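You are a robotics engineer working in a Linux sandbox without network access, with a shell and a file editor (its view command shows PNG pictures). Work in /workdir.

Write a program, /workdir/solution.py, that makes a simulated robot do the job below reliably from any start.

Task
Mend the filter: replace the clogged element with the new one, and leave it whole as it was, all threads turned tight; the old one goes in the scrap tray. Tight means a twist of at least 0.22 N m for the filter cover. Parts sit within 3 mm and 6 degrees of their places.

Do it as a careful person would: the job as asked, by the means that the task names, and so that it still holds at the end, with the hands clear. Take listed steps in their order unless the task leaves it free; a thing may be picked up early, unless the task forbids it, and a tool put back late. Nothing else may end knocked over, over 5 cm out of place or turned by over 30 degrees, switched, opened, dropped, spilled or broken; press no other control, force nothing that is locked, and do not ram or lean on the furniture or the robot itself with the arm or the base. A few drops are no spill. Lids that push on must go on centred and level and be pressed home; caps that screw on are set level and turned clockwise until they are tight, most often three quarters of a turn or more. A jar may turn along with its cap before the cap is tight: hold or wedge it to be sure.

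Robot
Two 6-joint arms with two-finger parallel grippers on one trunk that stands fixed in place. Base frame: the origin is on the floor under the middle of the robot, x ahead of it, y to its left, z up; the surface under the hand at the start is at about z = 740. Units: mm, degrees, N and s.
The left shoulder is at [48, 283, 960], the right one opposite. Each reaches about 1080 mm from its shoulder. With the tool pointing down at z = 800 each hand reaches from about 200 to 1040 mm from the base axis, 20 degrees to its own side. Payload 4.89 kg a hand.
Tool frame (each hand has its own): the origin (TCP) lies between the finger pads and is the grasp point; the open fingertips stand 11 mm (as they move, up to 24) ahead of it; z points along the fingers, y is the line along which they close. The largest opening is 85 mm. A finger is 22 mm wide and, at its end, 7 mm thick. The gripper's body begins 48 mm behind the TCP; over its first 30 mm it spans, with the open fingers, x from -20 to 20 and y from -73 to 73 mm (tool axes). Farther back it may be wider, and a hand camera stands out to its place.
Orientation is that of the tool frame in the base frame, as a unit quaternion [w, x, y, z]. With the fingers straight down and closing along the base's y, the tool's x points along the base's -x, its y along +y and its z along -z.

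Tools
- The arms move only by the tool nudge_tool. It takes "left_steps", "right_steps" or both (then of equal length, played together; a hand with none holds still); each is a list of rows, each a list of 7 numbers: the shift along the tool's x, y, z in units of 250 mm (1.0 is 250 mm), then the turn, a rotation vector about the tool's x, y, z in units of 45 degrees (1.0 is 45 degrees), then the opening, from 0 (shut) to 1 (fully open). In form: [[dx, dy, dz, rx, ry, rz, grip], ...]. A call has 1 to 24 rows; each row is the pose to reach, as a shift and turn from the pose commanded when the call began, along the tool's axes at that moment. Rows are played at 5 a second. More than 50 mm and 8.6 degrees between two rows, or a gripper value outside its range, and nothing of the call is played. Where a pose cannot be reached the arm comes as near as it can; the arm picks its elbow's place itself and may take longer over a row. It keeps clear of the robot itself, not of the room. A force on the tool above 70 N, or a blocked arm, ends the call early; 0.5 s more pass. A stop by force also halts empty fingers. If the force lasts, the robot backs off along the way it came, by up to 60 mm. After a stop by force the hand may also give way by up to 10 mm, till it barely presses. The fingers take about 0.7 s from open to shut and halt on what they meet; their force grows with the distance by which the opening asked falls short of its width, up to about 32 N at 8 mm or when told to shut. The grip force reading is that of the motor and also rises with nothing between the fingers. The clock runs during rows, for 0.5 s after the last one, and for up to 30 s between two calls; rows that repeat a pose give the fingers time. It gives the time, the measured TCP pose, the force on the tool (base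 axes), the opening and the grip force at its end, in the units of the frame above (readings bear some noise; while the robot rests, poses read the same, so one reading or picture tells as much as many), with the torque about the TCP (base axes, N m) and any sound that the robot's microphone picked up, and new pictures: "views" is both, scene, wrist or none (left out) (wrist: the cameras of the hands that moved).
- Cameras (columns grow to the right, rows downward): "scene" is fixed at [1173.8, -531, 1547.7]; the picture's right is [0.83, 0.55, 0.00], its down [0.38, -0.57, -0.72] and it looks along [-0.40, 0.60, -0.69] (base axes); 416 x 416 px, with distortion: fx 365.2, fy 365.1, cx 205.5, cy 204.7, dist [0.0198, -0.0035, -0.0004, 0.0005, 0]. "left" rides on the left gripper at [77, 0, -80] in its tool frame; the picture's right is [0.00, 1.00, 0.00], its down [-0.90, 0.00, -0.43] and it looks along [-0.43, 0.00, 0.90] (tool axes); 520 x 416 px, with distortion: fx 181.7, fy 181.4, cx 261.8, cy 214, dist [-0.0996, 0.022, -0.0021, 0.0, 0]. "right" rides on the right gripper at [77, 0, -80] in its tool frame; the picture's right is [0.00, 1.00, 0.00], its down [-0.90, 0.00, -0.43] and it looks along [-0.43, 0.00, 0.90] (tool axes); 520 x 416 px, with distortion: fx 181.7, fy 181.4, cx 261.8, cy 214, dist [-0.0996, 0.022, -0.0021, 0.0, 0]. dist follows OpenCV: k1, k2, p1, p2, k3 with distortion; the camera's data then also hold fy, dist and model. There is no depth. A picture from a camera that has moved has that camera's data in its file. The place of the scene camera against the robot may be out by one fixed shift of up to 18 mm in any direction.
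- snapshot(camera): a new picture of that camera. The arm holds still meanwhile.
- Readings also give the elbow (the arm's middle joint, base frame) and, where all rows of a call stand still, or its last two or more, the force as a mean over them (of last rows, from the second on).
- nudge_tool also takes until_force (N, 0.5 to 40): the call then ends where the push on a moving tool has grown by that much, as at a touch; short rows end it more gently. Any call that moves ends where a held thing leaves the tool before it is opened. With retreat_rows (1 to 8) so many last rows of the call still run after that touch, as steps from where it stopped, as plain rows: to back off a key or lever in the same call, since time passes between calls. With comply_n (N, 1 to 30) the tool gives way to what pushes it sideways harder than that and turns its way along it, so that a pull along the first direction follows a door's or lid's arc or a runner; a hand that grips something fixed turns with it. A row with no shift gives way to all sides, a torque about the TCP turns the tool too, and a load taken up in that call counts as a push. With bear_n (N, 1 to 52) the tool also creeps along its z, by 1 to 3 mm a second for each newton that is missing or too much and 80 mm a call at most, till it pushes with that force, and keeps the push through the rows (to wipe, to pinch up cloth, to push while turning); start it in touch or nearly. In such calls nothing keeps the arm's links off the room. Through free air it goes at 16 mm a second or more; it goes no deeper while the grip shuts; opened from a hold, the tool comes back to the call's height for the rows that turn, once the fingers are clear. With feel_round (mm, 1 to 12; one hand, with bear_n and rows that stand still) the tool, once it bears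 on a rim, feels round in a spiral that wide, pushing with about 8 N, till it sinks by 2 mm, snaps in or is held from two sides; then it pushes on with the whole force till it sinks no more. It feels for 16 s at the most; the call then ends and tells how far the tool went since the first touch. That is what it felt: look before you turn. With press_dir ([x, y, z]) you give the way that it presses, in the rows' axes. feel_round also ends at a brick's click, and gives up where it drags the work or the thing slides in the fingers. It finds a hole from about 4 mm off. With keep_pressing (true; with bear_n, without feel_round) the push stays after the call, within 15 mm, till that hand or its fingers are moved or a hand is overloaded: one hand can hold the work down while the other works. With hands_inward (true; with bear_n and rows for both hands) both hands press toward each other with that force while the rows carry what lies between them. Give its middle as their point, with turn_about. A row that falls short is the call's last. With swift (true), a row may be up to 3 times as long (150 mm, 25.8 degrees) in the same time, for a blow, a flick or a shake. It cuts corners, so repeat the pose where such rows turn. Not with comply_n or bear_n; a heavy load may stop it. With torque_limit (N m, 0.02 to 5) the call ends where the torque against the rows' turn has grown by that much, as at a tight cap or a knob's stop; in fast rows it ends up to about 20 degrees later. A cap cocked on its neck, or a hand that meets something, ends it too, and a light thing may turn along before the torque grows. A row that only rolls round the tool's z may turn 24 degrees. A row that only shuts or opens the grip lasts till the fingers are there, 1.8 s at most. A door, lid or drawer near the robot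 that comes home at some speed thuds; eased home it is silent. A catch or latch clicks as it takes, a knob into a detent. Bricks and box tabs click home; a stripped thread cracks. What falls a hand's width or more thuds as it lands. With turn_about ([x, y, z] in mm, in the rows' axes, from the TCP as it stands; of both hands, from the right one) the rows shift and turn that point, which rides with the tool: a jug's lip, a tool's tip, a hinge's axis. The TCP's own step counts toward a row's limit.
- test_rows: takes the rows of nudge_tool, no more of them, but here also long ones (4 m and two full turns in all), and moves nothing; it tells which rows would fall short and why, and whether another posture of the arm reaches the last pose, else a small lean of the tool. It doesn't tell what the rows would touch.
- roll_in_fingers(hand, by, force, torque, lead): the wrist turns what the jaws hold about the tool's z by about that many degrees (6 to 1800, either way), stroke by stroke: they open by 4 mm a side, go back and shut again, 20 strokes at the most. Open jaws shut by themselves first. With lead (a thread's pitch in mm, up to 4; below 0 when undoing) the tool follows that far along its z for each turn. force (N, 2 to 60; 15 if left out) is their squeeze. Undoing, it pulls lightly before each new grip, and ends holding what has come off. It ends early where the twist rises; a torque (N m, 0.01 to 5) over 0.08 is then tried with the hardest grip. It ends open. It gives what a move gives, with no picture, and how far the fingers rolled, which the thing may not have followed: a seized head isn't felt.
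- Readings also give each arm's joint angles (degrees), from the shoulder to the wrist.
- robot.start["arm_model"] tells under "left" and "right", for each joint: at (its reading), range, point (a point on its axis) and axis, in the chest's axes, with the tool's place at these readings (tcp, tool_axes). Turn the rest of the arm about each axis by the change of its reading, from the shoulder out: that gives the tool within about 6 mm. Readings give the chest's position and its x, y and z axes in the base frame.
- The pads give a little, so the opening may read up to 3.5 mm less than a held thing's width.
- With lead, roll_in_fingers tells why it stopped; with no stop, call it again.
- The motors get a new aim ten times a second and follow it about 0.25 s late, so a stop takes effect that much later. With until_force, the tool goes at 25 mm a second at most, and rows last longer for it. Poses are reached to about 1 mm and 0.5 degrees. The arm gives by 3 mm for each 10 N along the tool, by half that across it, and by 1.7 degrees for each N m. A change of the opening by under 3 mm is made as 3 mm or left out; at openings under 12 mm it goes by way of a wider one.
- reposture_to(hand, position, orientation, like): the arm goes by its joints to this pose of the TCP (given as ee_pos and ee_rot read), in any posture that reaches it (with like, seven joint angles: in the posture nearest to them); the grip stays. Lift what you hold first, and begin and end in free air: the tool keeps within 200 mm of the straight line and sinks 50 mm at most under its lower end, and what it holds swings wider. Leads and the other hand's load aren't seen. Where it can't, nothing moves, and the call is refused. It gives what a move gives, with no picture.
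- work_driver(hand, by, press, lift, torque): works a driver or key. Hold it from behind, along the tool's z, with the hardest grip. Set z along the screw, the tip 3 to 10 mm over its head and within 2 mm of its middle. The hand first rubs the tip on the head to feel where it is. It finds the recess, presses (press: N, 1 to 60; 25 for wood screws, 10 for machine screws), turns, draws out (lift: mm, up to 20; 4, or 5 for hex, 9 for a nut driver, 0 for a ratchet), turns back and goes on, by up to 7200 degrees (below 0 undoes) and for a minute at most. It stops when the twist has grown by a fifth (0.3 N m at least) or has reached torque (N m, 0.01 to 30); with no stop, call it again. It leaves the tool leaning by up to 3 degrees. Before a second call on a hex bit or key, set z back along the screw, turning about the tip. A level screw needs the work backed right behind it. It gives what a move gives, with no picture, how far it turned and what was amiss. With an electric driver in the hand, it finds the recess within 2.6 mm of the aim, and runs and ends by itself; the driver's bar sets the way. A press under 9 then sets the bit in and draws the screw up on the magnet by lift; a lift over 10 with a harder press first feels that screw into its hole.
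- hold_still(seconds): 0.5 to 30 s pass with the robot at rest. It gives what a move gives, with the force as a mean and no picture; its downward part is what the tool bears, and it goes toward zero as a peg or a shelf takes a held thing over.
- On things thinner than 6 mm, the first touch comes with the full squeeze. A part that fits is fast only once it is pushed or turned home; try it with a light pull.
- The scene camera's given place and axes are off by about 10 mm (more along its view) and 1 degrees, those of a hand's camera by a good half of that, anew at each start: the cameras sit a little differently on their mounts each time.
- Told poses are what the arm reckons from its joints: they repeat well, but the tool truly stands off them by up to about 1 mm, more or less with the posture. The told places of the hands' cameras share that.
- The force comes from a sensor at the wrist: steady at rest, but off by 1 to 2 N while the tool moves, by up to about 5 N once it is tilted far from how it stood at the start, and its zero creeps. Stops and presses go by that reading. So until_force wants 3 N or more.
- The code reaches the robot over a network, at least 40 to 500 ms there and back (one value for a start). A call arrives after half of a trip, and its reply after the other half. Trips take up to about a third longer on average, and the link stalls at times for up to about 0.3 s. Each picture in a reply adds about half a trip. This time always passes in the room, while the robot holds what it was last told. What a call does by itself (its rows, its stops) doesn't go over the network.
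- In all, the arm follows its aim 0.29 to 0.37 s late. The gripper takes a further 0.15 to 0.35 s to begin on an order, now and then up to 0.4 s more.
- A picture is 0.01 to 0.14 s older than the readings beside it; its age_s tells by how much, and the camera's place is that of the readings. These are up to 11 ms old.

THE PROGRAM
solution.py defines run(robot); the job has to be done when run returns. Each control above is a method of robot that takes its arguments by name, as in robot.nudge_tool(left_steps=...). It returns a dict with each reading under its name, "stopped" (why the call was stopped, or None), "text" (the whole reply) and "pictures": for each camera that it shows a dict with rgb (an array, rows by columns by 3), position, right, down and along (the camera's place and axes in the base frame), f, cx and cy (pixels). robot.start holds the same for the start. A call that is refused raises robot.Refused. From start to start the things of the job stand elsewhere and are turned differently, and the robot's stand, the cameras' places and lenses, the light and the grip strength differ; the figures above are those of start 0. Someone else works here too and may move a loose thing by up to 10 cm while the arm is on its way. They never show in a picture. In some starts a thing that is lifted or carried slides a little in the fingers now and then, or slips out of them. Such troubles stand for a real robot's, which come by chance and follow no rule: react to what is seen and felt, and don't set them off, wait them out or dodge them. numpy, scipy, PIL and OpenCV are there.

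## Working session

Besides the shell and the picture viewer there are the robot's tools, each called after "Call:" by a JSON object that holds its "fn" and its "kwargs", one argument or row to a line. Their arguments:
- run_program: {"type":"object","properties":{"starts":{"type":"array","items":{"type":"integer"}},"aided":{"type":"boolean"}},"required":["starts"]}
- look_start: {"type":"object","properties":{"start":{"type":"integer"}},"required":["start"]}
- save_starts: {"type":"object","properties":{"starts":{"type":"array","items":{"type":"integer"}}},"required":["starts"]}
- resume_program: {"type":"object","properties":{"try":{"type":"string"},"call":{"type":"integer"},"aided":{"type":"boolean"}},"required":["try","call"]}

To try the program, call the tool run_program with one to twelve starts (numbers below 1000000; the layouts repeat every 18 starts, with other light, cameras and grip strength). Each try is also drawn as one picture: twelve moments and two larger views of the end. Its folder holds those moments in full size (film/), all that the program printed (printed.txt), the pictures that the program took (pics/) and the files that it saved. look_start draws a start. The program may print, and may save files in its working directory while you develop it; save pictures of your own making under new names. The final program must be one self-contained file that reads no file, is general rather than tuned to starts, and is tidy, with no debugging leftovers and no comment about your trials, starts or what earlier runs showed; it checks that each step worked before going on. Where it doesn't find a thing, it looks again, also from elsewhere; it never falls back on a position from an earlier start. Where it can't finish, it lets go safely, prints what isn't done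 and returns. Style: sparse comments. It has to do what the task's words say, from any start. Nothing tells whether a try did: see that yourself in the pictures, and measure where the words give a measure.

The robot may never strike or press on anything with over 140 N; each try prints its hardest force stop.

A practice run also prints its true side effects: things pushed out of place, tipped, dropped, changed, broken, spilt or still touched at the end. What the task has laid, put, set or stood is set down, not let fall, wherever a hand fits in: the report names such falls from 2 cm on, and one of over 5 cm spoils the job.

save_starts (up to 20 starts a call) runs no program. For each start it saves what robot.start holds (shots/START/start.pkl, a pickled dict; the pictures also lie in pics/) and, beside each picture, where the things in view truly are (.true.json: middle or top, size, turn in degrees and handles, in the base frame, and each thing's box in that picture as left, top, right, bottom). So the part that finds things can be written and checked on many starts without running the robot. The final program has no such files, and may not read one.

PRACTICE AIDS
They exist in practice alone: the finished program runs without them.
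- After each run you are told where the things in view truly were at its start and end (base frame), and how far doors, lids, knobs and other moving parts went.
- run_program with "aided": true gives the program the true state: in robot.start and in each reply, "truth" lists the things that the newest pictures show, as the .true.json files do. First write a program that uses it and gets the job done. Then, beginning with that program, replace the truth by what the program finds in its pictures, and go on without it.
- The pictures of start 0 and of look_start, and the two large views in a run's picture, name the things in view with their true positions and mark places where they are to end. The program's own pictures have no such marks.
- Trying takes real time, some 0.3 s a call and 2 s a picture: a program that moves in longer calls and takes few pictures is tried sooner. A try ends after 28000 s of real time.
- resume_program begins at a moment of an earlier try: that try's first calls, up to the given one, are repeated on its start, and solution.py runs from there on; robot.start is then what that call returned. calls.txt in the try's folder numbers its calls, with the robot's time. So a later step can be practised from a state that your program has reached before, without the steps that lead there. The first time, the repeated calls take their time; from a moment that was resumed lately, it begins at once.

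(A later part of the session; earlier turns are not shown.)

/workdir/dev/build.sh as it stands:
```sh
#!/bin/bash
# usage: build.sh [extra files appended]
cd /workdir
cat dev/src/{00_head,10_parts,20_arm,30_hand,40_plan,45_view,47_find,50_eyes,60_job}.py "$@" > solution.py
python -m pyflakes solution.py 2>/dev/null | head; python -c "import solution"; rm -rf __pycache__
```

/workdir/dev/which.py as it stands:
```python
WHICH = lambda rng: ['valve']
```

```bash
cd /workdir && for s in 16 18 25; do echo "=== $s"; grep -v 'look #' runs/022_start$s/trace.txt | cut -c1-170 | grep -v 'grip_cover\|turn_cover' | tail -n +18 | head -120; done | head -330
```

```text
=== 16
  173 bring_near cover
  173   take cover left pick [820.7  10.7 873.3 -19.3   0. ] place [700.7  10.7 796.4 -22.4   0. ] tilt 0.0 cost 90
  181       confirm cover: cover: [820.2  11.1 854. ] t0 off [ 0.2  0.1 -0. ] true t0 q 0.69 0.89
  189       note_grip cover: held [ 0.3  0.2 19. ] pitch -0.0 w 59.6 true [ 0.4 -0.1 19. ] t0
  192   set_down  left pick [820.7  10.7 873.3 -19.3   0. ] place [700.7  10.7 796.4 -22.4   0. ] tilt 0.0 cost 90
  207     confirm cover: cover: [700.9  11.  777.1] t0 off [ 0.9 -0.   0.1] true t0 q 0.63 0.96
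  207 bring_near valve
  207   take valve left pick [820.7  10.7 871.1 -19.3   0. ] place [790.7 160.7 773.1  -9.6   0. ] tilt 0.0 cost 78
  213       confirm valve: valve: [820.8  10.5 851. ] t0 off [0.8 0.5 0. ] true t0 q 0.97 0.37 rider 0.43
  220       note_grip valve: held [ 0.2  0.3 20.2] pitch 0.0 w 31.6 true [ 0.8 -0.5 20.2] t0
  223   set_down  left pick [820.7  10.7 871.1 -19.3   0. ] place [790.7 160.7 773.1  -9.6   0. ] tilt 0.0 cost 78
  236     confirm valve: valve: [791.  160.8 753. ] t0 off [1.  0.8 0. ] true t0 q 0.99 0.38 rider 0.44
  236 scrap old element
  236   take old element right pick [820.7  10.7 846.7   5.7   0. ] place [ 814.6 -238.4  824.8    3.6    0. ] tilt 0.0 cost 68
  250       confirm old element: old element: [820.5  10.5 806. ] t0 off [0.5 0.5 0. ] true t0 q 0.47 0.14
  261       note_grip old element: held [ 0.4 -0.1 41.3] pitch -0.2 w 39.2 true [ 0.8  0.1 41.3] t0
  269     confirm tray: tray: [ 810.2 -239.5  740. ] t0 off [  0.2   0.5 -16. ] true t0 q 0.76 1.08
  269   set_down  right pick [820.7  10.7 846.7   5.7   0. ] place [ 810.2 -239.5  824.8    3.6    0. ] tilt 0.0 cost 68
  280 check 
  287     confirm tray: tray: [ 810.7 -239.5  740. ] t0 off [  0.7   0.5 -16. ] true t0 q 0.96 0.83
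  287     confirm old element: old element: [ 809.7 -240.8  784.1] t0 off [0.7 0.2 0.1] true t0 q 0.46 0.80
  287 install new element
  287   take new element left pick [918.9 178.6 820.8  -7.1   0. ] place [820.7  10.7 846.8 -19.3   0. ] tilt 0.0 cost 2
  298       confirm new element: new element: [919.1 178.6 780.1] t0 off [1.1 0.6 0.1] true t0 q 0.81 0.78
  306       note_grip new element: held [ 0.2  0.2 40.9] pitch 0.4 w 38.9 true [ 1.2 -0.8 41. ] t0
  311   insert  left pick [918.9 178.6 820.8  -7.1   0. ] place [820.7  10.7 846.8 -19.3   0. ] tilt 0.0 cost 2
  312       check_grip : held [ 0.2  0.2 40.9] pitch 0.4 w 38.9 true [ 0.6 -0.6 41.4] t0
  325       sink : True at [821.1  10.7 900.9 -19.5  -0.2] f [ 0.6 -0.3 -0.4]
  342       sink : True at [820.8  10.8 856.7 -19.5  -0. ] f [ 0.2 -1.  -0.5]
  348 check 
  355     confirm new element: new element: [821.   10.8 806.2] t0 off [1.  0.8 0.2] true t0 q 0.59 0.14
  355 install valve
  355   take valve left pick [791.  160.8 773.1  -9.6   0. ] place [820.9  10.7 871.1 -19.3   0. ] tilt 0.0 cost 2
  362       confirm valve: valve: [790.7 160.8 753. ] t0 off [0.7 0.8 0. ] true t0 q 0.98 0.38 rider 0.50
  373       note_grip valve: held [ 0.3  0.3 20.3] pitch 0.0 w 31.6 true [ 1.   0.1 20.3] t0
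  380   FORCED DROP valve [817.6  20.  896.6 -18.6   0.4]
  380   !! Dropped  [817.6  20.  896.6 -18.6   0.4]
  380 recover 
  380   let_go 
  385 search ['valve', 'spring']
  385   spot valve: [824.6 115.8 753. ] t180 off [ 0.6  0.8 -1. ] true t143 0.98 0.80
  385   spot spring: [933.5 216.8 750.5] t90 h128 off [ 0.5 -0.2 -0.5] true t90 0.87 0.85
  385   examine valve
  402     valve: [825.2 115.2 754.6] t142 h47 off [1.2 0.2 0.6] true t143 | spring: [933.5 216.8 750.5] t90 h128 off [ 0.5 -0.2 -0.5] true t90
  402   examine spring
  417     spring: [933.3 217.4 750.5] t90 h72 off [ 0.3  0.4 -0.5] true t90
  417 check 
  426     confirm new element: new element: [821.1  10.7 806.2] t0 off [1.1 0.7 0.2] true t0 q 0.35 0.10
  426 check 
  443     confirm tray: tray: [ 810.4 -239.6  740. ] t0 off [  0.4   0.4 -16. ] true t0 q 0.96 0.83
  443     confirm old element: old element: [ 809.6 -240.8  784.1] t0 off [0.6 0.2 0.1] true t0 q 0.45 0.80
  443 install valve
  443   bring_near valve
  443     take valve left pick [830.5 120.8 767.9  46.5 -30. ] place [786.7 186.6 769.8  45.   22. ] tilt 90 cost 189
  454         confirm valve: valve: [825.1 115.1 754.6] t142 h46 off [1.1 0.1 0.6] true t143 q 0.99 0.82
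  460       !! Bumped a finger met something on the way down to the valve [831.  120.5 769.7  45.8 -29.9]
  460 recover a finger met something on the way down to the valve
  460   let_go 
  464 search ['valve']
  464   spot valve: [825.1 115.6 754.6] t142 h29 off [1.1 0.6 0.6] true t143 0.98 0.81
  464   examine valve
  479     valve: [825.4 115.3 754.6] t142 h45 off [1.4 0.3 0.6] true t143 | spring: [933.3 217.4 750.5] t90 h72 off [ 0.3  0.4 -0.5] true t90
  479 check 
  489     confirm new element: new element: [821.2  10.6 806.5] t0 off [1.2 0.6 0.5] true t0 q 0.56 0.15
  489 check 
  506     confirm tray: tray: [ 810.5 -239.5  740. ] t0 off [  0.5   0.5 -16. ] true t0 q 0.96 0.82
  506     confirm old element: old element: [ 809.7 -240.7  784.1] t0 off [0.7 0.3 0.1] true t0 q 0.47 0.80
  506 install valve
  506   bring_near valve
  506     take valve left pick [832.8 122.7 767.1  44.9 -40. ] place [788.3 188.3 771.6  45.   12. ] tilt 90 cost 228
  517         confirm valve: valve: [825.  114.7 754.6] t142 h45 off [ 1.  -0.3  0.6] true t143 q 0.98 0.78
  528         note_grip valve: held [-1.   0.2 14.9] pitch -102.2 w 31.1 true [ 0.1 -0.4 16.5] t142
  529     set_down  left pick [832.8 122.7 767.1  44.9 -40. ] place [788.3 188.3 771.6  45.   12. ] tilt 90 cost 228
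  540 examine valve
  554   valve: [791.7 191.6 755.5] t90 h46 off [ 0.7  0.6 -0.5] true t90 | spring: [933.3 217.4 750.5] t90 h72 off [ 0.3  0.4 -0.5] true t90
  554 install valve
  554   bring_near valve
  554     take valve left pick [801.9 202.  765.7  45.7 -55. ] place [787.2 170.3 767.6 -69.6  35. ] tilt 0.0 cost 299
  565         confirm valve: valve: [791.  191.4 755.5] t90 h45 off [ 0.   0.4 -0.5] true t90 q 0.77 0.66
  577         note_grip valve: held [ 0.2  0.2 18.3] pitch -35.1 w 31.1 true [ 0.8  0.1 18.4] t90
  578     set_down  left pick [801.9 202.  765.7  45.7 -55. ] place [787.2 170.3 767.6 -69.6  35. ] tilt 0.0 cost 299
  591 examine valve
  606   valve: [791.1 161.4 753. ] t0 off [1.1 0.4 0. ] true t0 | spring: [933.3 217.4 750.5] t90 h72 off [ 0.3  0.4 -0.5] true t90
  606 install valve
  606   take valve left pick [791.1 161.4 773.1 -24.5   0. ] place [821.   10.7 871.1 -19.3   0. ] tilt 0.0 cost 15
  614       confirm valve: valve: [791.2 161.3 753. ] t0 off [ 1.2  0.3 -0. ] true t0 q 0.77 0.83
  622       note_grip valve: held [ 0.5  0.2 20. ] pitch -0.0 w 31.1 true [ 1.5 -0.5 20. ] t0
  627   insert  left pick [791.1 161.4 773.1 -24.5   0. ] place [821.   10.7 871.1 -19.3   0. ] tilt 0.0 cost 15
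  628       check_grip : held [ 0.5  0.2 20. ] pitch -0.0 w 31.1 true [ 1.5 -0.1 19.8] t0
  641       sink : True at [821.5  10.4 875.6 -19.3  -0.2] f [ 0.8 -0.6  0. ]
  646 check 
  653     confirm valve: valve: [820.6  10.7 851.6] t0 off [0.6 0.7 0.6] true t0 q 0.85 0.83
  653 install spring
  653   bring_near spring
  653     take spring left pick [ 933.3  217.4  767.8 -108.     0. ] place [940.7 220.7 767.8 -90.    0. ] tilt 90 cost 74
  658         confirm spring: spring: [933.3 216.2 750.5] t90 h66 off [ 0.3 -0.8 -0.5] true t90 q 0.73 1.19
  666         note_grip spring: held [-0.1  0.2 16.8] pitch 89.9 w 21.3 true [ 0.5 -0.4 16.3] t90
  667     set_down  left pick [ 933.3  217.4  767.8 -108.     0. ] place [940.7 220.7 767.8 -90.    0. ] tilt 90 cost 74
  678 examine spring
  689   spring: [941.8 222.1 750.5] t90 h94 off [ 0.8  1.1 -0.5] true t90
  689 install spring
  689   bring_near spring
  689     take spring left pick [940.3 243.5 764.9  94.  -55. ] place [867.3 155.4 772.5  21.4  35. ] tilt 0.0 cost 299
  695         confirm spring: spring: [941.6 220.5 750.5] t90 h102 off [ 0.6 -0.5 -0.5] true t90 q 0.72 1.16
  705         note_grip spring: held [ 0.2  0.2 26.5] pitch -35.0 w 21.3 true [ 0.3  0.5 25.7] t90
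  706     set_down  left pick [940.3 243.5 764.9  94.  -55. ] place [867.3 155.4 772.5  21.4  35. ] tilt 0.0 cost 299
  718 examine spring
  734   spring: [880.9 161.5 751.1] t0 off [0.9 0.5 0.1] true t0
  734 install spring
  734   take spring left pick [880.9 161.5 769.4  21.5   0. ] place [820.6  10.7 885.4  10.6   0. ] tilt 0.0 cost 20
  741       confirm spring: spring: [881.5 161.7 751.1] t0 off [1.5 0.7 0.1] true t0 q 0.67 1.09
  750       note_grip spring: held [-0.3  0.2 18.1] pitch -0.2 w 21.3 true [ 1.3  0.1 18.2] t0
  754   insert  left pick [880.9 161.5 769.4  21.5   0. ] place [820.6  10.7 885.4  10.6   0. ] tilt 0.0 cost 20
  771       sink : True at [820.3   9.6 890.7  10.4   0. ] f [ 1.  0. -0.]
  776 check 
  784     confirm valve: valve: [820.8  10.7 851.7] t0 off [0.8 0.7 0.7] true t0 q 0.97 0.38 rider 0.39
  784 install cover
  784   take cover left pick [700.9  11.  796.4   7.6   0. ] place [820.7  10.7 873.4  10.7   0. ] tilt 0.0 cost 24
  792       confirm cover: cover: [701.3  10.8 777.1] t0 off [ 1.3 -0.2  0.1] true t0 q 0.64 0.97
  805       note_grip cover: held [ 0.9  0.2 18.8] pitch 0.2 w 59.6 true [ 2.3 -0.3 18.9] t1
=== 18
  187 bring_near cover
  187   take cover left pick [870.3  59.2 873.3  -0.3   0. ] place [810.3 269.2 796.4  -1.3   0. ] tilt 0.0 cost 125
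  192       confirm cover: cover: [870.1  58.8 854. ] t0 off [ 0.1 -1.2 -0. ] true t0 q 0.72 0.92
  203       note_grip cover: held [ 0.  -0.7 19.4] pitch -0.2 w 58.0 true [ 0.1 -0.4 19.4] t1
  206   set_down  left pick [870.3  59.2 873.3  -0.3   0. ] place [810.3 269.2 796.4  -1.3   0. ] tilt 0.0 cost 125
  222     confirm cover: cover: [809.9 268.2 777.1] t0 off [-0.1 -0.8  0.1] true t0 q 0.93 0.98
  222 bring_near valve
  222   take valve left pick [870.3  59.2 871.1  -0.3   0. ] place [930.3 329.2 773.1   2.9   0. ] tilt 0.0 cost 141
  227       confirm valve: valve: [870.5  59.  851. ] t0 off [ 0.5 -1.   0. ] true t0 q 0.97 0.38 rider 0.48
  237       note_grip valve: held [ 0.1 -0.8 19.9] pitch 0.2 w 31.2 true [ 0.6 -0.6 19.9] t0
  240   set_down  left pick [870.3  59.2 871.1  -0.3   0. ] place [930.3 329.2 773.1   2.9   0. ] tilt 0.0 cost 141
  245     FORCED DROP valve [913.1 275.3 849.6   0.3   0.2]
  245     !! Dropped  [913.1 275.3 849.6   0.3   0.2]
  245 recover 
  245   let_go 
  250 search ['valve', 'spring']
  250   spot valve: [884.5 179.8 754.6] t142 h62 off [-0.5 -1.2 -1.4] true t115 0.73 0.63
  250   spot spring: [860.1 134.7 757.6] t0 off [ 1.1 -1.3 -1.4] true t0 0.54 0.94
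  250   examine valve
  270     valve: [885.1 181.3 754.6] t142 h58 off [ 0.1  0.3 -1.4] true t115 | spring: [860.1 134.7 757.6] t0 off [ 1.1 -1.3 -1.4] true t0
  270   examine spring
  286     spring: [858.8 136.3 757.6] t0 off [-0.2  0.3 -1.4] true t0
  286 scrap old element
  286   take old element right pick [867.9  58.9 848.2   7.4  10. ] place [ 857.9 -188.   826.3    6.9   10. ] tilt 0.0 cost 97
  302       confirm old element: old element: [869.7  60.  806. ] t0 off [-0.3  0.  -0. ] true t0 q 0.50 0.16
  314       note_grip old element: held [ 5.3  0.1 42.6] pitch -9.5 w 39.6 true [ 5.   0.1 42.7] t0
  322     confirm tray: tray: [ 855.6 -190.   740. ] t0 off [ -4.4  -0.  -16. ] true t0 q 0.77 1.11
  322   set_down  right pick [867.9  58.9 848.2   7.4  10. ] place [ 853.2 -190.3  826.3    6.9   10. ] tilt 0.0 cost 97
  333 check 
  343     confirm tray: tray: [ 855.5 -189.8  740. ] t0 off [ -4.5   0.2 -16. ] true t0 q 0.93 0.82
  343     confirm old element: old element: [ 854.8 -189.8  784.1] t0 off [-0.2  0.2  0.1] true t0 q 0.32 0.79
  343 install new element
  343   take new element left pick [900.1 210.4 820.8  -5.1   0. ] place [870.3  59.2 846.8 -15.3   0. ] tilt 0.0 cost 2
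  354       confirm new element: new element: [900.4 210.5 780.1] t0 off [ 0.4 -0.5  0.1] true t0 q 0.80 0.80
  360       note_grip new element: held [ 0.5 -0.7 40.3] pitch -0.4 w 39.6 true [ 1.  -0.2 40.4] t0
  367   insert  left pick [900.1 210.4 820.8  -5.1   0. ] place [870.3  59.2 846.8 -15.3   0. ] tilt 0.0 cost 2
  368       check_grip : held [ 0.5 -0.7 40.3] pitch -0.4 w 39.6 true [ 1.2 -0.4 40. ] t0
  381       sink : True at [870.7  59.7 900.2 -15.2   0.6] f [ 1.3  0.2 -0.9]
  398       sink : True at [871.   59.5 855.  -15.1   0.5] f [ 0.1 -1.  -0.7]
  404 check 
  414     confirm new element: new element: [870.4  59.3 806.5] t0 off [ 0.4 -0.7  0.5] true t0 q 0.68 0.15
  414 install valve
  414   bring_near valve
  414     take valve left pick [889.2 187.9 767.9  57.7 -30. ] place [930.3 233.4 769.8  90.   22. ] tilt 90 cost 179
  419         confirm valve: valve: [888.2 186.7 754.6] t142 h70 off [ 0.2 -0.3  0.6] true t143 q 0.98 0.81
  419       !! Changed  [889.2 188.1 809.3  58.1 -30. ]
  419 install valve
  419   bring_near valve
  419     take valve left pick [890.8 193.9 767.9  70.  -30. ] place [930.3 233.4 769.8  90.   22. ] tilt 90 cost 217
  423         confirm valve: valve: [888.3 186.8 754.6] t142 h78 off [ 0.3 -0.2  0.6] true t143 q 0.98 0.82
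  430         note_grip valve: held [ 0.2 -0.6 15.3] pitch -112.1 w 32.9 true [-0.2  0.1 15.7] t142
  431     set_down  left pick [890.8 193.9 767.9  70.  -30. ] place [930.3 233.4 769.8  90.   22. ] tilt 90 cost 217
  442 examine valve
  455   valve: [934.5 238.5 755.5] t90 h82 off [ 0.5 -0.5 -0.5] true t90 | spring: [858.8 136.3 757.6] t0 off [-0.2  0.3 -1.4] true t0
  455 install valve
  455   bring_near valve
  455     take valve left pick [936.5 253.3 764.1  82.1 -60. ] place [930.2 260.6 767.9  88.9  30. ] tilt 0.0 cost 289
  468         confirm valve: valve: [934.7 237.8 755.5] t90 h82 off [ 0.7 -1.2 -0.5] true t90 q 0.74 0.67
  480         note_grip valve: held [-0.5 -0.5 16.8] pitch -30.0 w 31.6 true [-0.6  0.1 15.7] t90
  481     set_down  left pick [936.5 253.3 764.1  82.1 -60. ] place [930.2 260.6 767.9  88.9  30. ] tilt 0.0 cost 289
  493 examine valve
  506   valve: [930.9 268.5 753. ] t0 off [ 0.9 -0.5  0. ] true t0 | spring: [858.8 136.3 757.6] t0 off [-0.2  0.3 -1.4] true t0
  506 install valve
  506   take valve left pick [930.9 268.5 773.1 -16.1   0. ] place [870.3  59.2 871.1 -15.3   0. ] tilt 0.0 cost 2
  514       confirm valve: valve: [931.3 268.2 753. ] t0 off [ 1.3 -0.8  0. ] true t0 q 0.77 0.83
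  523       note_grip valve: held [ 0.  -0.6 21.4] pitch -0.1 w 31.6 true [ 0.4 -0.3 21.4] t0
  528   insert  left pick [930.9 268.5 773.1 -16.1   0. ] place [870.3  59.2 871.1 -15.3   0. ] tilt 0.0 cost 2
  530       check_grip : held [ 0.  -0.6 21.4] pitch -0.1 w 31.6 true [ 1.5 -0.3 21.1] t1
  541       sink : True at [870.5  60.1 876.6 -15.3   0.1] f [ 1.  -0.4  0.4]
  547 check 
  554     confirm valve: valve: [869.7  59.6 852.2] t0 off [ 0.7 -0.4  1.2] true t0 q 0.84 0.81
  554 install spring
  554   take spring left pick [858.8 136.3 775.9 -55.5   0. ] place [869.7  59.6 885.4 -45.3   0. ] tilt 0.0 cost 72
  559       confirm spring: spring: [859.6 135.  757.6] t0 off [ 0.6 -1.  -1.4] true t0 q 0.48 1.08
  567       note_grip spring: held [ 0.2 -0.6 17.9] pitch 0.1 w 22.3 true [ 1.4 -0.5 16.5] t0
  571   insert  left pick [858.8 136.3 775.9 -55.5   0. ] place [869.7  59.6 885.4 -45.3   0. ] tilt 0.0 cost 72
  585       sink : True at [870.2  60.4 890.4 -45.3  -0.5] f [ 0.6 -1.1  0.4]
  590 check 
  599     confirm valve: valve: [869.6  60.1 853.3] t0 off [ 0.6 -0.9  2.3] true t0 q 0.87 0.38 rider 0.43
  599 install cover
  599   take cover left pick [809.9 268.2 796.4 -16.4   0. ] place [870.3  59.2 873.4 -15.3   0. ] tilt 0.0 cost 2
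  605       confirm cover: cover: [809.8 268.6 777.1] t0 off [-0.2 -0.4  0.1] true t0 q 0.93 0.96
  614       note_grip cover: held [ 0.3 -0.5 19.1] pitch -0.0 w 60.0 true [ 0.3  0.1 19.2] t0
  621   insert  left pick [809.9 268.2 796.4 -16.4   0. ] place [870.3  59.2 873.4 -15.3   0. ] tilt 0.0 cost 2
  622       check_grip : held [ 0.3 -0.5 19.1] pitch -0.0 w 60.0 true [-0.1 -0.1 19.3] t0
  644       sink : True at [870.8  60.  875.1 -14.9  -0.3] f [ 0.5 -0.5  0.2]
  646   screw_on 
  732     pull_tight 
  738       True twist 0.37
  740 check 
  749     confirm cover: cover: [870.2  59.2 847.8] t0 off [ 0.2 -0.8 -0.2] true t0 q 0.67 0.90
  749 check 
  764     confirm tray: tray: [ 859.9 -189.6  740. ] t0 off [ -0.1   0.4 -16. ] true t0 q 0.96 0.82
  764     confirm old element: old element: [ 854.8 -189.7  784.1] t0 off [-0.2  0.3  0.1] true t0 q 0.31 0.80
=== 25
  167   take cover right pick [820.1 -90.1 873.3  14.2   0. ] place [790.1  89.9 796.4  26.3   0. ] tilt 0.0 cost 94
  174       confirm cover: cover: [820.3 -90.5 854. ] t0 off [ 0.3 -0.5 -0. ] true t0 q 0.72 0.90
  182       note_grip cover: held [ 0.3 -0.4 19.7] pitch -0.1 w 60.0 true [ 0.5  0.4 19.7] t0
  185   set_down  right pick [820.1 -90.1 873.3  14.2   0. ] place [790.1  89.9 796.4  26.3   0. ] tilt 0.0 cost 94
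  200     confirm cover: cover: [789.8  89.2 777.1] t0 off [-0.2 -0.8  0.1] true t0 q 0.90 0.96
  200 bring_near valve
  200   take valve right pick [820.1 -90.1 871.1  14.2   0. ] place [ 730.1 -210.1  773.1    6.4    0. ] tilt 0.0 cost 105
  207       confirm valve: valve: [820.1 -90.3 851. ] t0 off [ 0.1 -0.3  0. ] true t0 q 0.97 0.39 rider 0.49
  216       note_grip valve: held [ 0.4 -0.4 20. ] pitch -0.1 w 32.0 true [ 0.4 -0.2 20. ] t0
  219   set_down  right pick [820.1 -90.1 871.1  14.2   0. ] place [ 730.1 -210.1  773.1    6.4    0. ] tilt 0.0 cost 105
  232     confirm valve: valve: [ 730.2 -210.8  753. ] t0 off [ 0.2 -0.8  0. ] true t0 q 0.95 0.38 rider 0.55
  232 scrap old element
  232   take old element right pick [820.1 -90.1 846.7  -0.8   0. ] place [ 808.6 -340.   824.8   -4.1    0. ] tilt 0.0 cost 53
  237       confirm old element: old element: [820.  -90.2 806. ] t0 off [-0.  -0.2  0. ] true t0 q 0.59 0.15
  249       note_grip old element: held [ 0.3 -0.4 40.6] pitch 0.1 w 38.8 true [ 0.3  0.4 40.6] t0
  258     confirm tray: tray: [ 807. -340.  740.] t0 off [ -3.  -0. -16.] true t0 q 0.73 1.09
  258   set_down  right pick [820.1 -90.1 846.7  -0.8   0. ] place [ 807.  -340.   824.8   -4.1    0. ] tilt 0.0 cost 53
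  268 check 
  275     confirm tray: tray: [ 810.4 -339.9  740. ] t0 off [  0.4   0.1 -16. ] true t0 q 0.96 0.82
  275     confirm old element: old element: [ 806.6 -340.3  784.1] t0 off [-0.4 -0.3  0.1] true t0 q 0.43 0.80
  275 install new element
  275   bring_near new element
  275     take new element right pick [893.8  20.6 820.2  19.7  10. ] place [ 938.1 -270.2  820.2    1.    10. ] tilt 0.0 cost 142
  287         confirm new element: new element: [896.3  21.3 780.1] t0 off [ 0.3 -0.7  0.1] true t0 q 0.80 0.80
  295         note_grip new element: held [ 4.9 -0.6 40.1] pitch -9.9 w 39.6 true [ 4.9 -0.1 40.1] t0
  296     set_down  right pick [893.8  20.6 820.2  19.7  10. ] place [ 938.1 -270.2  820.2    1.    10. ] tilt 0.0 cost 142
  311       confirm new element: new element: [ 940.4 -271.2  780.1] t0 off [ 0.4 -0.2  0.1] true t0 q 0.81 0.79
  311 install new element
  311   take new element right pick [ 940.4 -271.2  820.8   16.     0. ] place [820.1 -90.1 846.8  14.2   0. ] tilt 0.0 cost 3
  315       confirm new element: new element: [ 940.5 -271.   780.1] t0 off [ 0.5 -0.   0.1] true t0 q 0.81 0.80
  323       note_grip new element: held [-0.3 -0.7 40.4] pitch -0.0 w 39.6 true [-0.2 -0.1 40.5] t0
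  328   insert  right pick [ 940.4 -271.2  820.8   16.     0. ] place [820.1 -90.1 846.8  14.2   0. ] tilt 0.0 cost 3
  329       check_grip : held [-0.3 -0.7 40.4] pitch -0.0 w 39.6 true [-0.4 -0.7 39.9] t1
  345       sink : True at [819.  -89.3 900.2  13.9   0.1] f [-0.4  0.3 -0.4]
  360       sink : True at [820.2 -88.6 857.4  14.4  -0.3] f [-0.   0.  -0.4]
  367 check 
  377     confirm new element: new element: [819.8 -90.  806.2] t0 off [-0.2  0.   0.2] true t0 q 0.69 0.15
  377 install valve
  377   take valve right pick [ 730.2 -210.8  773.1    6.3    0. ] place [819.9 -90.  871.1  14.2   0. ] tilt 0.0 cost 2
  380       confirm valve: valve: [ 730.3 -210.7  753. ] t0 off [ 0.3 -0.7 -0. ] true t0 q 0.96 0.39 rider 0.54
  390       note_grip valve: held [-0.  -0.8 20.8] pitch 0.3 w 32.0 true [ 0.2  0.2 20.8] t0
  397   FORCED DROP valve [820.5 -90.1 884.6  13.8  -0.2]
  397   !! Dropped  [820.5 -90.1 884.6  13.8  -0.2]
  397 recover 
  397   let_go 
  402 search ['valve', 'spring']
  402   spot valve: [ 684.3 -285.1  754.6] t142 h-140 off [1.3 0.9 0.6] true t143 0.96 0.50
  402   spot spring: [ 695.1 -155.7  750.5] t90 h-30 off [ 0.1 -1.7 -0.5] true t90 0.64 0.82
  402   examine valve
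  418     valve: [ 683.6 -286.1  754.6] t142 h-26 off [ 0.6 -0.1  0.6] true t143 | spring: [ 695.1 -155.7  750.5] t90 h-30 off [ 0.1 -1.7 -0.5] true t90
  418   examine spring
  434     spring: [ 695.4 -154.   750.5] t90 h154 off [ 0.4  0.  -0.5] true t90
  434 check 
  446     confirm new element: new element: [820.1 -90.1 805.8] t0 off [ 0.1 -0.1 -0.2] true t0 q 0.49 0.14
  446 check 
  454     confirm tray: tray: [ 810.1 -339.9  740. ] t0 off [  0.1   0.1 -16. ] true t0 q 0.97 0.87
  454     confirm old element: old element: [ 806.6 -340.1  784.1] t0 off [-0.4 -0.1  0.1] true t0 q 0.31 0.78
  454 install valve
  454   bring_near valve
  454     take valve right pick [ 690.5 -289.5  767.9  -25.6  -30. ] place [ 666.  -454.2  769.8   45.    22. ] tilt 90 cost 214
  460         confirm valve: valve: [ 683.9 -286.7  754.6] t142 h-26 off [ 0.9 -0.7  0.6] true t143 q 0.98 0.82
  466         note_grip valve: held [ 0.1 -0.7 15.3] pitch -112.0 w 31.6 true [ 0.8 -0.3 16.3] t142
  467     set_down  right pick [ 690.5 -289.5  767.9  -25.6  -30. ] place [ 666.  -454.2  769.8   45.    22. ] tilt 90 cost 214
  479 examine valve
  493   valve: [ 673.  -453.4  755.5] t90 h45 off [-0.  -0.4 -0.5] true t90 | spring: [ 695.4 -154.   750.5] t90 h154 off [ 0.4  0.  -0.5] true t90
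  493 install valve
  493   bring_near valve
  493     take valve right pick [ 680.3 -446.1  773.4 -134.9   30. ] place [ 938.  -407.9  763.3  -96.8  -60. ] tilt 0.0 cost 477
  498         confirm valve: valve: [ 672.6 -453.6  755.5] t90 h45 off [-0.4 -0.6 -0.5] true t90 q 0.80 0.80
  508         note_grip valve: held [-0.  -0.6 21. ] pitch 60.1 w 31.6 true [ 0.3  0.1 20.2] t90
  509     set_down  right pick [ 680.3 -446.1  773.4 -134.9   30. ] place [ 938.  -407.9  763.3  -96.8  -60. ] tilt 0.0 cost 477
  523 examine valve
  539   valve: [ 940.7 -390.5  753. ] t0 off [ 0.7 -0.5  0. ] true t0 | spring: [ 695.4 -154.   750.5] t90 h154 off [ 0.4  0.  -0.5] true t90
  539 install valve
  539   take valve right pick [ 940.7 -390.5  773.1    8.2    0. ] place [820.1 -90.1 871.1  14.2   0. ] tilt 0.0 cost 3
  546       confirm valve: valve: [ 941.  -390.8  753. ] t0 off [ 1.  -0.8 -0. ] true t0 q 0.69 0.81
  554       note_grip valve: held [-0.3 -0.7 20.7] pitch 0.3 w 31.6 true [ 0.6  0.1 20.7] t0
  560   insert  right pick [ 940.7 -390.5  773.1    8.2    0. ] place [820.1 -90.1 871.1  14.2   0. ] tilt 0.0 cost 3
  561       check_grip : held [-0.3 -0.7 20.7] pitch 0.3 w 31.6 true [ 0.3 -0.6 19.9] t1
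  573       sink : True at [819.5 -89.6 875.9  14.5  -0.2] f [-0.1  0.2 -0.1]
  578 check 
  588     confirm valve: valve: [820.  -89.9 851.3] t0 off [-0.   0.1  0.3] true t0 q 0.84 0.81
  588 install spring
  588   bring_near spring
  588     take spring right pick [ 695.4 -154.   767.8  154.     0. ] place [ 940.1 -240.1  767.8  135.     0. ] tilt 90 cost 197
  596         confirm spring: spring: [ 695.3 -153.7  750.5] t90 h154 off [ 0.3  0.3 -0.5] true t90 q 0.68 1.16
  601         note_grip spring: held [ 0.1 -0.7 17.6] pitch -90.1 w 21.2 true [-0.  -0.1 17.1] t90
  602     set_down  right pick [ 695.4 -154.   767.8  154.     0. ] place [ 940.1 -240.1  767.8  135.     0. ] tilt 90 cost 197
  614 examine spring
  627   spring: [ 941.2 -239.3  750.5] t90 h140 off [ 1.2  0.7 -0.5] true t90
  627 install spring
  627   bring_near spring
  627     take spring right pick [ 930.6 -230.4  769.4  -40.    35. ] place [ 712.7 -164.3  764.9  -48.3  -55. ] tilt 0.0 cost 384
  633         confirm spring: spring: [ 942.5 -241.4  750.5] t90 h141 off [ 2.5 -1.4 -0.5] true t90 q 0.57 1.12
  639         note_grip spring: held [-0.6 -0.7 23.2] pitch 54.9 w 21.2 true [ 1.4 -1.5 21.2] t90
  640     set_down  right pick [ 930.6 -230.4  769.4  -40.    35. ] place [ 712.7 -164.3  764.9  -48.3  -55. ] tilt 0.0 cost 384
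  653 examine spring
  667   spring: [ 700.5 -149.9  751.1] t0 off [0.5 0.1 0.1] true t0
  667 install spring
  667   take spring right pick [ 700.5 -149.9  769.4   56.8    0. ] place [820.  -89.9 885.4  44.2   0. ] tilt 0.0 cost 15
  673       confirm spring: spring: [ 700.4 -150.4  751.1] t0 off [ 0.4 -0.4  0.1] true t0 q 0.62 1.10
  678       note_grip spring: held [-0.1 -0.7 19.2] pitch -0.1 w 22.4 true [-0.2 -0.3 19.3] t0
  682   insert  right pick [ 700.5 -149.9  769.4   56.8    0. ] place [820.  -89.9 885.4  44.2   0. ] tilt 0.0 cost 15
  699       sink : True at [818.9 -89.2 891.8  44.1   0.2] f [ 0.4  0.3 -0.1]
  704 check 
  712     confirm valve: valve: [819.8 -89.7 851.6] t0 off [-0.2  0.3  0.6] true t0 q 0.93 0.38 rider 0.43
  712 install cover
  712   take cover right pick [789.8  89.2 796.4  26.2   0. ] place [820.1 -90.1 873.4  14.2   0. ] tilt 0.0 cost 2
  720       confirm cover: cover: [789.7  89.4 777.1] t0 off [-0.3 -0.6  0.1] true t0 q 0.86 0.96
  727       note_grip cover: held [ 0.2 -0.6 19. ] pitch 0.0 w 60.0 true [-0.3 -0.2 19.1] t0
  734   insert  right pick [789.8  89.2 796.4  26.2   0. ] place [820.1 -90.1 873.4  14.2   0. ] tilt 0.0 cost 2
  734       check_grip : held [ 0.2 -0.6 19. ] pitch 0.0 w 60.0 true [ 0.4  0.  19.2] t0
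  757       sink : True at [820.3 -90.  875.2  14.1  -0.3] f [ 0.2  0.5 -1.4]
```

```bash
cd /workdir && echo "WHICH = lambda rng: ['new element']" > dev/which.py && dev/build.sh dev/trace.py dev/stress.py dev/which.py
```

```text
(no output)
```

Call:
{"fn": "run_program", "kwargs": {
  "starts": [0,1,2,3,4,5],
  "aided": true
}}

```text
start 0: the program ran to its end; ended at 768 s after 445 calls; force stops 0; side effects: none; picture: runs/023_start0/film.png
truly, at the start (base frame, mm): new element middle [900.0, 211.0, 780.0], turned 64.0 degrees; filter cover middle [870.0, 60.0, 848.0], turned 90.0 degrees; scrap tray top [860.0, -190.0, 744.0], turned 92.0 degrees; leaflet middle [639.0, 26.0, 873.0], turned 87.0 degrees; wipes carton middle [530.0, 530.0, 795.0], turned 84.0 degrees
truly, at the end (base frame, mm): filter cover middle [870.0, 60.0, 848.0], turned 5.0 degrees; clogged element middle [860.0, -190.0, 784.0], turned 90.0 degrees; scrap tray top [860.0, -191.0, 744.0], turned 92.0 degrees; wipes carton middle [530.0, 530.0, 795.0], turned 84.0 degrees
{'new element': 177.08581862375556}
pics 58 cpu 40 [' Dropped  [869.   56.6 928.6 -15.3   0.8]']

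start 1: the program ran to its end; ended at 900 s after 550 calls; force stops 0; side effects: none; picture: runs/023_start1/film.png
truly, at the start (base frame, mm): new element middle [697.0, 156.0, 780.0], turned 52.0 degrees; filter cover middle [770.0, 10.0, 848.0], turned 90.0 degrees; scrap tray top [760.0, -240.0, 744.0], turned 92.0 degrees; leaflet middle [496.0, -91.0, 873.0], turned 98.0 degrees; scrap tray middle [760.0, -240.0, 756.0], turned 92.0 degrees; wipes carton middle [430.0, 480.0, 795.0], turned 84.0 degrees
truly, at the end (base frame, mm): filter cover middle [770.0, 10.0, 848.0], turned -7.0 degrees; clogged element middle [761.0, -240.0, 784.0], turned 87.0 degrees; scrap tray top [760.0, -240.0, 744.0], turned 92.0 degrees; wipes carton middle [430.0, 480.0, 795.0], turned 84.0 degrees
{'new element': 197.92053280998283}
pics 95 cpu 44 [' Dropped  [769.8   9.5 908.5 -20.5   0.3]', ' Bumped a finger met something on the way down to the new el', ' Changed  [916.8 -72.1 817.1  90.1  35.1]', ' Changed  [916.4 -71.1 818.4  90.   35.1]', ' Changed  [916.1 -71.9 818.1  90.1  35.1]', ' Changed  [915.9 -72.2 818.3  90.2  34.9]', ' Changed  [917.3 -71.9 818.1  89.7  35.2]']

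start 2: the program ran to its end; ended at 671 s after 367 calls; force stops 0; side effects: none; picture: runs/023_start2/film.png
truly, at the start (base frame, mm): new element middle [842.0, 217.0, 780.0], turned 123.0 degrees; filter cover middle [820.0, 60.0, 848.0], turned 90.0 degrees; scrap tray top [810.0, -190.0, 744.0], turned 92.0 degrees; leaflet middle [599.0, -70.0, 873.0], turned 95.0 degrees; wipes carton middle [480.0, 530.0, 795.0], turned 84.0 degrees
truly, at the end (base frame, mm): filter cover middle [820.0, 60.0, 848.0], turned 4.0 degrees; clogged element middle [810.0, -190.0, 784.0], turned 90.0 degrees; scrap tray top [810.0, -190.0, 744.0], turned 92.0 degrees; wipes carton middle [480.0, 530.0, 795.0], turned 84.0 degrees
{'new element': 222.9019256757006}
pics 40 cpu 20 []

start 3: the program ran to its end; ended at 855 s after 418 calls; force stops 0; side effects: none; picture: runs/023_start3/film.png
truly, at the start (base frame, mm): new element middle [1000.0, 140.0, 780.0], turned -19.0 degrees; filter cover middle [870.0, 60.0, 848.0], turned 90.0 degrees; scrap tray top [860.0, -190.0, 744.0], turned 92.0 degrees; leaflet middle [622.0, 156.0, 873.0], turned 104.0 degrees; wipes carton middle [530.0, 530.0, 795.0], turned 84.0 degrees; scrap tray middle [860.0, -190.0, 756.0], turned 92.0 degrees
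truly, at the end (base frame, mm): filter cover middle [870.0, 60.0, 848.0], turned 3.0 degrees; clogged element middle [860.0, -190.0, 784.0], turned 90.0 degrees; scrap tray top [860.0, -190.0, 744.0], turned 92.0 degrees; wipes carton middle [530.0, 530.0, 795.0], turned 84.0 degrees
{'new element': 137.91292253873695}
pics 51 cpu 25 [' Dropped  [950.6 294.4 890.2 -22.9  20. ]']

start 4: the program ran to its end; ended at 880 s after 429 calls; force stops 0; side effects: none; picture: runs/023_start4/film.png
truly, at the start (base frame, mm): new element middle [933.0, 159.0, 780.0], turned 162.0 degrees; filter cover middle [770.0, 60.0, 848.0], turned 90.0 degrees; scrap tray top [760.0, -190.0, 744.0], turned 92.0 degrees; leaflet middle [532.0, 41.0, 873.0], turned 85.0 degrees; scrap tray middle [760.0, -190.0, 756.0], turned 92.0 degrees; wipes carton middle [430.0, 530.0, 795.0], turned 84.0 degrees
truly, at the end (base frame, mm): filter cover middle [770.0, 60.0, 848.0], turned 95.0 degrees; clogged element middle [760.0, -188.0, 784.0], turned 90.0 degrees; scrap tray top [760.0, -190.0, 744.0], turned 92.0 degrees
{'new element': 137.91292253873695}
pics 57 cpu 28 [' Dropped  [769.5  60.7 894.7  10.    0.4]', ' Dropped  [888.5  91.2 830.5 -13.1   0.3]']

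start 5: the program ran to its end; ended at 639 s after 357 calls; force stops 0; side effects: none; picture: runs/023_start5/film.png
truly, at the start (base frame, mm): new element middle [720.0, 142.0, 780.0], turned -91.0 degrees; filter cover middle [820.0, 60.0, 848.0], turned 90.0 degrees; scrap tray top [810.0, -190.0, 744.0], turned 92.0 degrees; leaflet middle [539.0, -16.0, 873.0], turned 98.0 degrees; wipes carton middle [480.0, 530.0, 795.0], turned 84.0 degrees; scrap tray middle [810.0, -190.0, 756.0], turned 92.0 degrees
truly, at the end (base frame, mm): filter cover middle [820.0, 60.0, 848.0], turned 94.0 degrees; clogged element middle [811.0, -190.0, 784.0], turned 88.0 degrees; scrap tray top [810.0, -190.0, 744.0], turned 92.0 degrees
{'new element': 217.69058083347238}
pics 40 cpu 21 []
```

```bash
cd /workdir && cat > dev/after.sh <<'EOF'
#!/bin/bash
# lines of a trace from the first trouble on, up to the cover's install
f=/workdir/runs/$1/trace.txt
awk '/!!/{on=1} on{print} /screw_on/{if(on) exit}' $f | grep -v 'look #\|grip_cover\|turn_cover\|set_down\|  insert \|sink : True\|confirm tray\|confirm old' | cut -c1-150 | head -${2:-60}
EOF
chmod +x dev/after.sh; dev/after.sh 023_start1 50; echo; dev/after.sh 023_start4 30
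```

```text
  321   !! Dropped  [769.8   9.5 908.5 -20.5   0.3]
  321 recover 
  321   let_go 
  326 search ['new element']
  326   spot new element: [885.  -51.6 759.5] t90 h158 off [ 2.  -4.6 -0.5] true t90 0.59 0.88
  326   examine new element
  347     new element: [883.4 -48.5 759.5] t90 h159 off [ 0.4 -1.5 -0.5] true t90
  347 check 
  360 install new element
  360   bring_near new element
  360     take new element right pick [864.4 -41.3 769.6 159.3 -30. ] place [905.2 -36.1 769.6 135.  -30. ] tilt 90 cost 337
  373         confirm new element: new element: [883.5 -47.7 759.5] t90 h159 off [ 0.5 -0.7 -0.5] true t90 q 0.84 1.05
  377       !! Bumped a finger met something on the way down to the new element [864.5 -39.  776.  158.8 -29.4]
  377 recover a finger met something on the way down to the new element
  377   let_go 
  381 search ['new element']
  381   spot new element: [883.3 -48.6 759.5] t90 h-23 off [ 0.3 -1.6 -0.5] true t90 0.86 1.01
  381   examine new element
  394     new element: [882.8 -48.3 759.5] t90 h-21 off [-0.2 -1.3 -0.5] true t90
  394 check 
  403 install new element
  403   bring_near new element
  403     take new element right pick [869.8 -43.3 770.5 158.8 -20. ] place [919.6 -64.4 770.5 -90.  -20. ] tilt 90 cost 284
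  411         confirm new element: new element: [883.  -48.4 759.5] t90 h-21 off [ 0.  -1.4 -0.5] true t90 q 0.85 0.98
  419         note_grip new element: held [ 9.2  0.6 14.6] pitch 109.9 w 38.8 true [ 8.9 -0.6 14. ] t90
  438 examine new element
  449   new element: [916.2 -48.2 759.5] t90 h-90 off [-0.8 -0.2 -0.5] true t90
  449 install new element
  449   bring_near new element
  449     take new element right pick [916.2 -71.5 769.1  90.1  35. ] place [655.1 151.7 803.4 -54.8 -55. ] tilt 0.0 cost 335
  454         confirm new element: new element: None true [917.0, -48.0, 760.0] t90 q 0.00 0.00
  454       !! Changed  [916.8 -72.1 817.1  90.1  35.1]
  456 search ['new element']
  456   spot new element none 
  460   spot new element: [917.5 -47.3 759.5] t90 h-91 off [ 0.5  0.7 -0.5] true t90 0.82 1.01
  460   examine new element
  474     new element: [916.2 -47.9 759.5] t90 h-90 off [-0.8  0.1 -0.5] true t90
  474 install new element
  474   bring_near new element
  474     take new element right pick [916.3 -71.2 769.1  90.2  35. ] place [ 688.9 -112.9  803.4  -14.6  -55. ] tilt 0.0 cost 338
  478         confirm new element: new element: None true [917.0, -48.0, 760.0] t90 q 0.00 0.00
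  478       !! Changed  [916.4 -71.1 818.4  90.   35.1]
  480 search ['new element']
  480   spot new element none 
  484   spot new element: [916.8 -46.1 759.5] t90 h-89 off [-0.2  1.9 -0.5] true t90 0.79 1.01
  484   examine new element
  498     new element: [916.2 -48.4 759.5] t90 h-90 off [-0.8 -0.4 -0.5] true t90
  498 install new element
  498   bring_near new element
  498     take new element right pick [916.1 -71.7 769.1  89.9  35. ] place [ 688.9 -112.9  803.4  -14.6  -55. ] tilt 0.0 cost 340

  322     !! Dropped  [769.5  60.7 894.7  10.    0.4]
  322 recover 
  322   let_go 
  328 search ['old element']
  328   spot old element: [769.7  60.6 806. ] t0 off [-0.3  0.6  0. ] true t0 0.70 0.13
  328   examine old element
  348     old element: [770.3  61.2 806.2] t0 off [0.3 1.2 0.2] true t0
  348 scrap old element
  348   take old element right pick [770.3  61.2 846.9  10.1   0. ] place [ 761.8 -187.1  824.8    7.9    0. ] tilt 0.0 cost 68
  373       note_grip old element: held [ 0.2  0.6 41. ] pitch -0.1 w 39.7 true [-0.  -0.7 41.2] t0
  396 check 
  408 install new element
  408   bring_near new element
  408     take new element left pick [930.8 160.2 820.2  -8.1  10. ] place [887.7  91.  820.2 -13.   10. ] tilt 0.0 cost 101
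  421         confirm new element: new element: [933.3 159.6 780.1] t0 off [0.3 0.6 0.1] true t0 q 0.82 0.79
  437         note_grip new element: held [ 5.2  0.1 39.4] pitch -10.0 w 39.7 true [ 5.6  0.3 39.4] t0
  453       confirm new element: new element: [889.4  91.  780.1] t0 off [-0.6 -0.   0.1] true t0 q 0.84 0.79
  453 install new element
  453   take new element left pick [889.4  91.  820.8 -13.    0. ] place [769.7  60.6 846.8 -17.2   0. ] tilt 0.0 cost 1
  458       confirm new element: new element: [889.1  91.2 780.1] t0 off [-0.9  0.2  0.1] true t0 q 0.83 0.79
  467       note_grip new element: held [-0.2 -0.1 40.8] pitch 0.1 w 39.9 true [-1.2  0.  40.9] t0
  472     FORCED DROP new element [888.5  91.2 830.5 -13.1   0.3]
  472     !! Dropped  [888.5  91.2 830.5 -13.1   0.3]
  472 recover 
  472   let_go 
  480 search ['new element']
  480   spot new element: [889.3  91.2 780.1] t0 off [-0.7  0.2  0.1] true t0 0.76 0.75
  480   examine new element
  500     new element: [889.2  91.8 780.1] t0 off [-0.8  0.8  0.1] true t0
  500 check 
```

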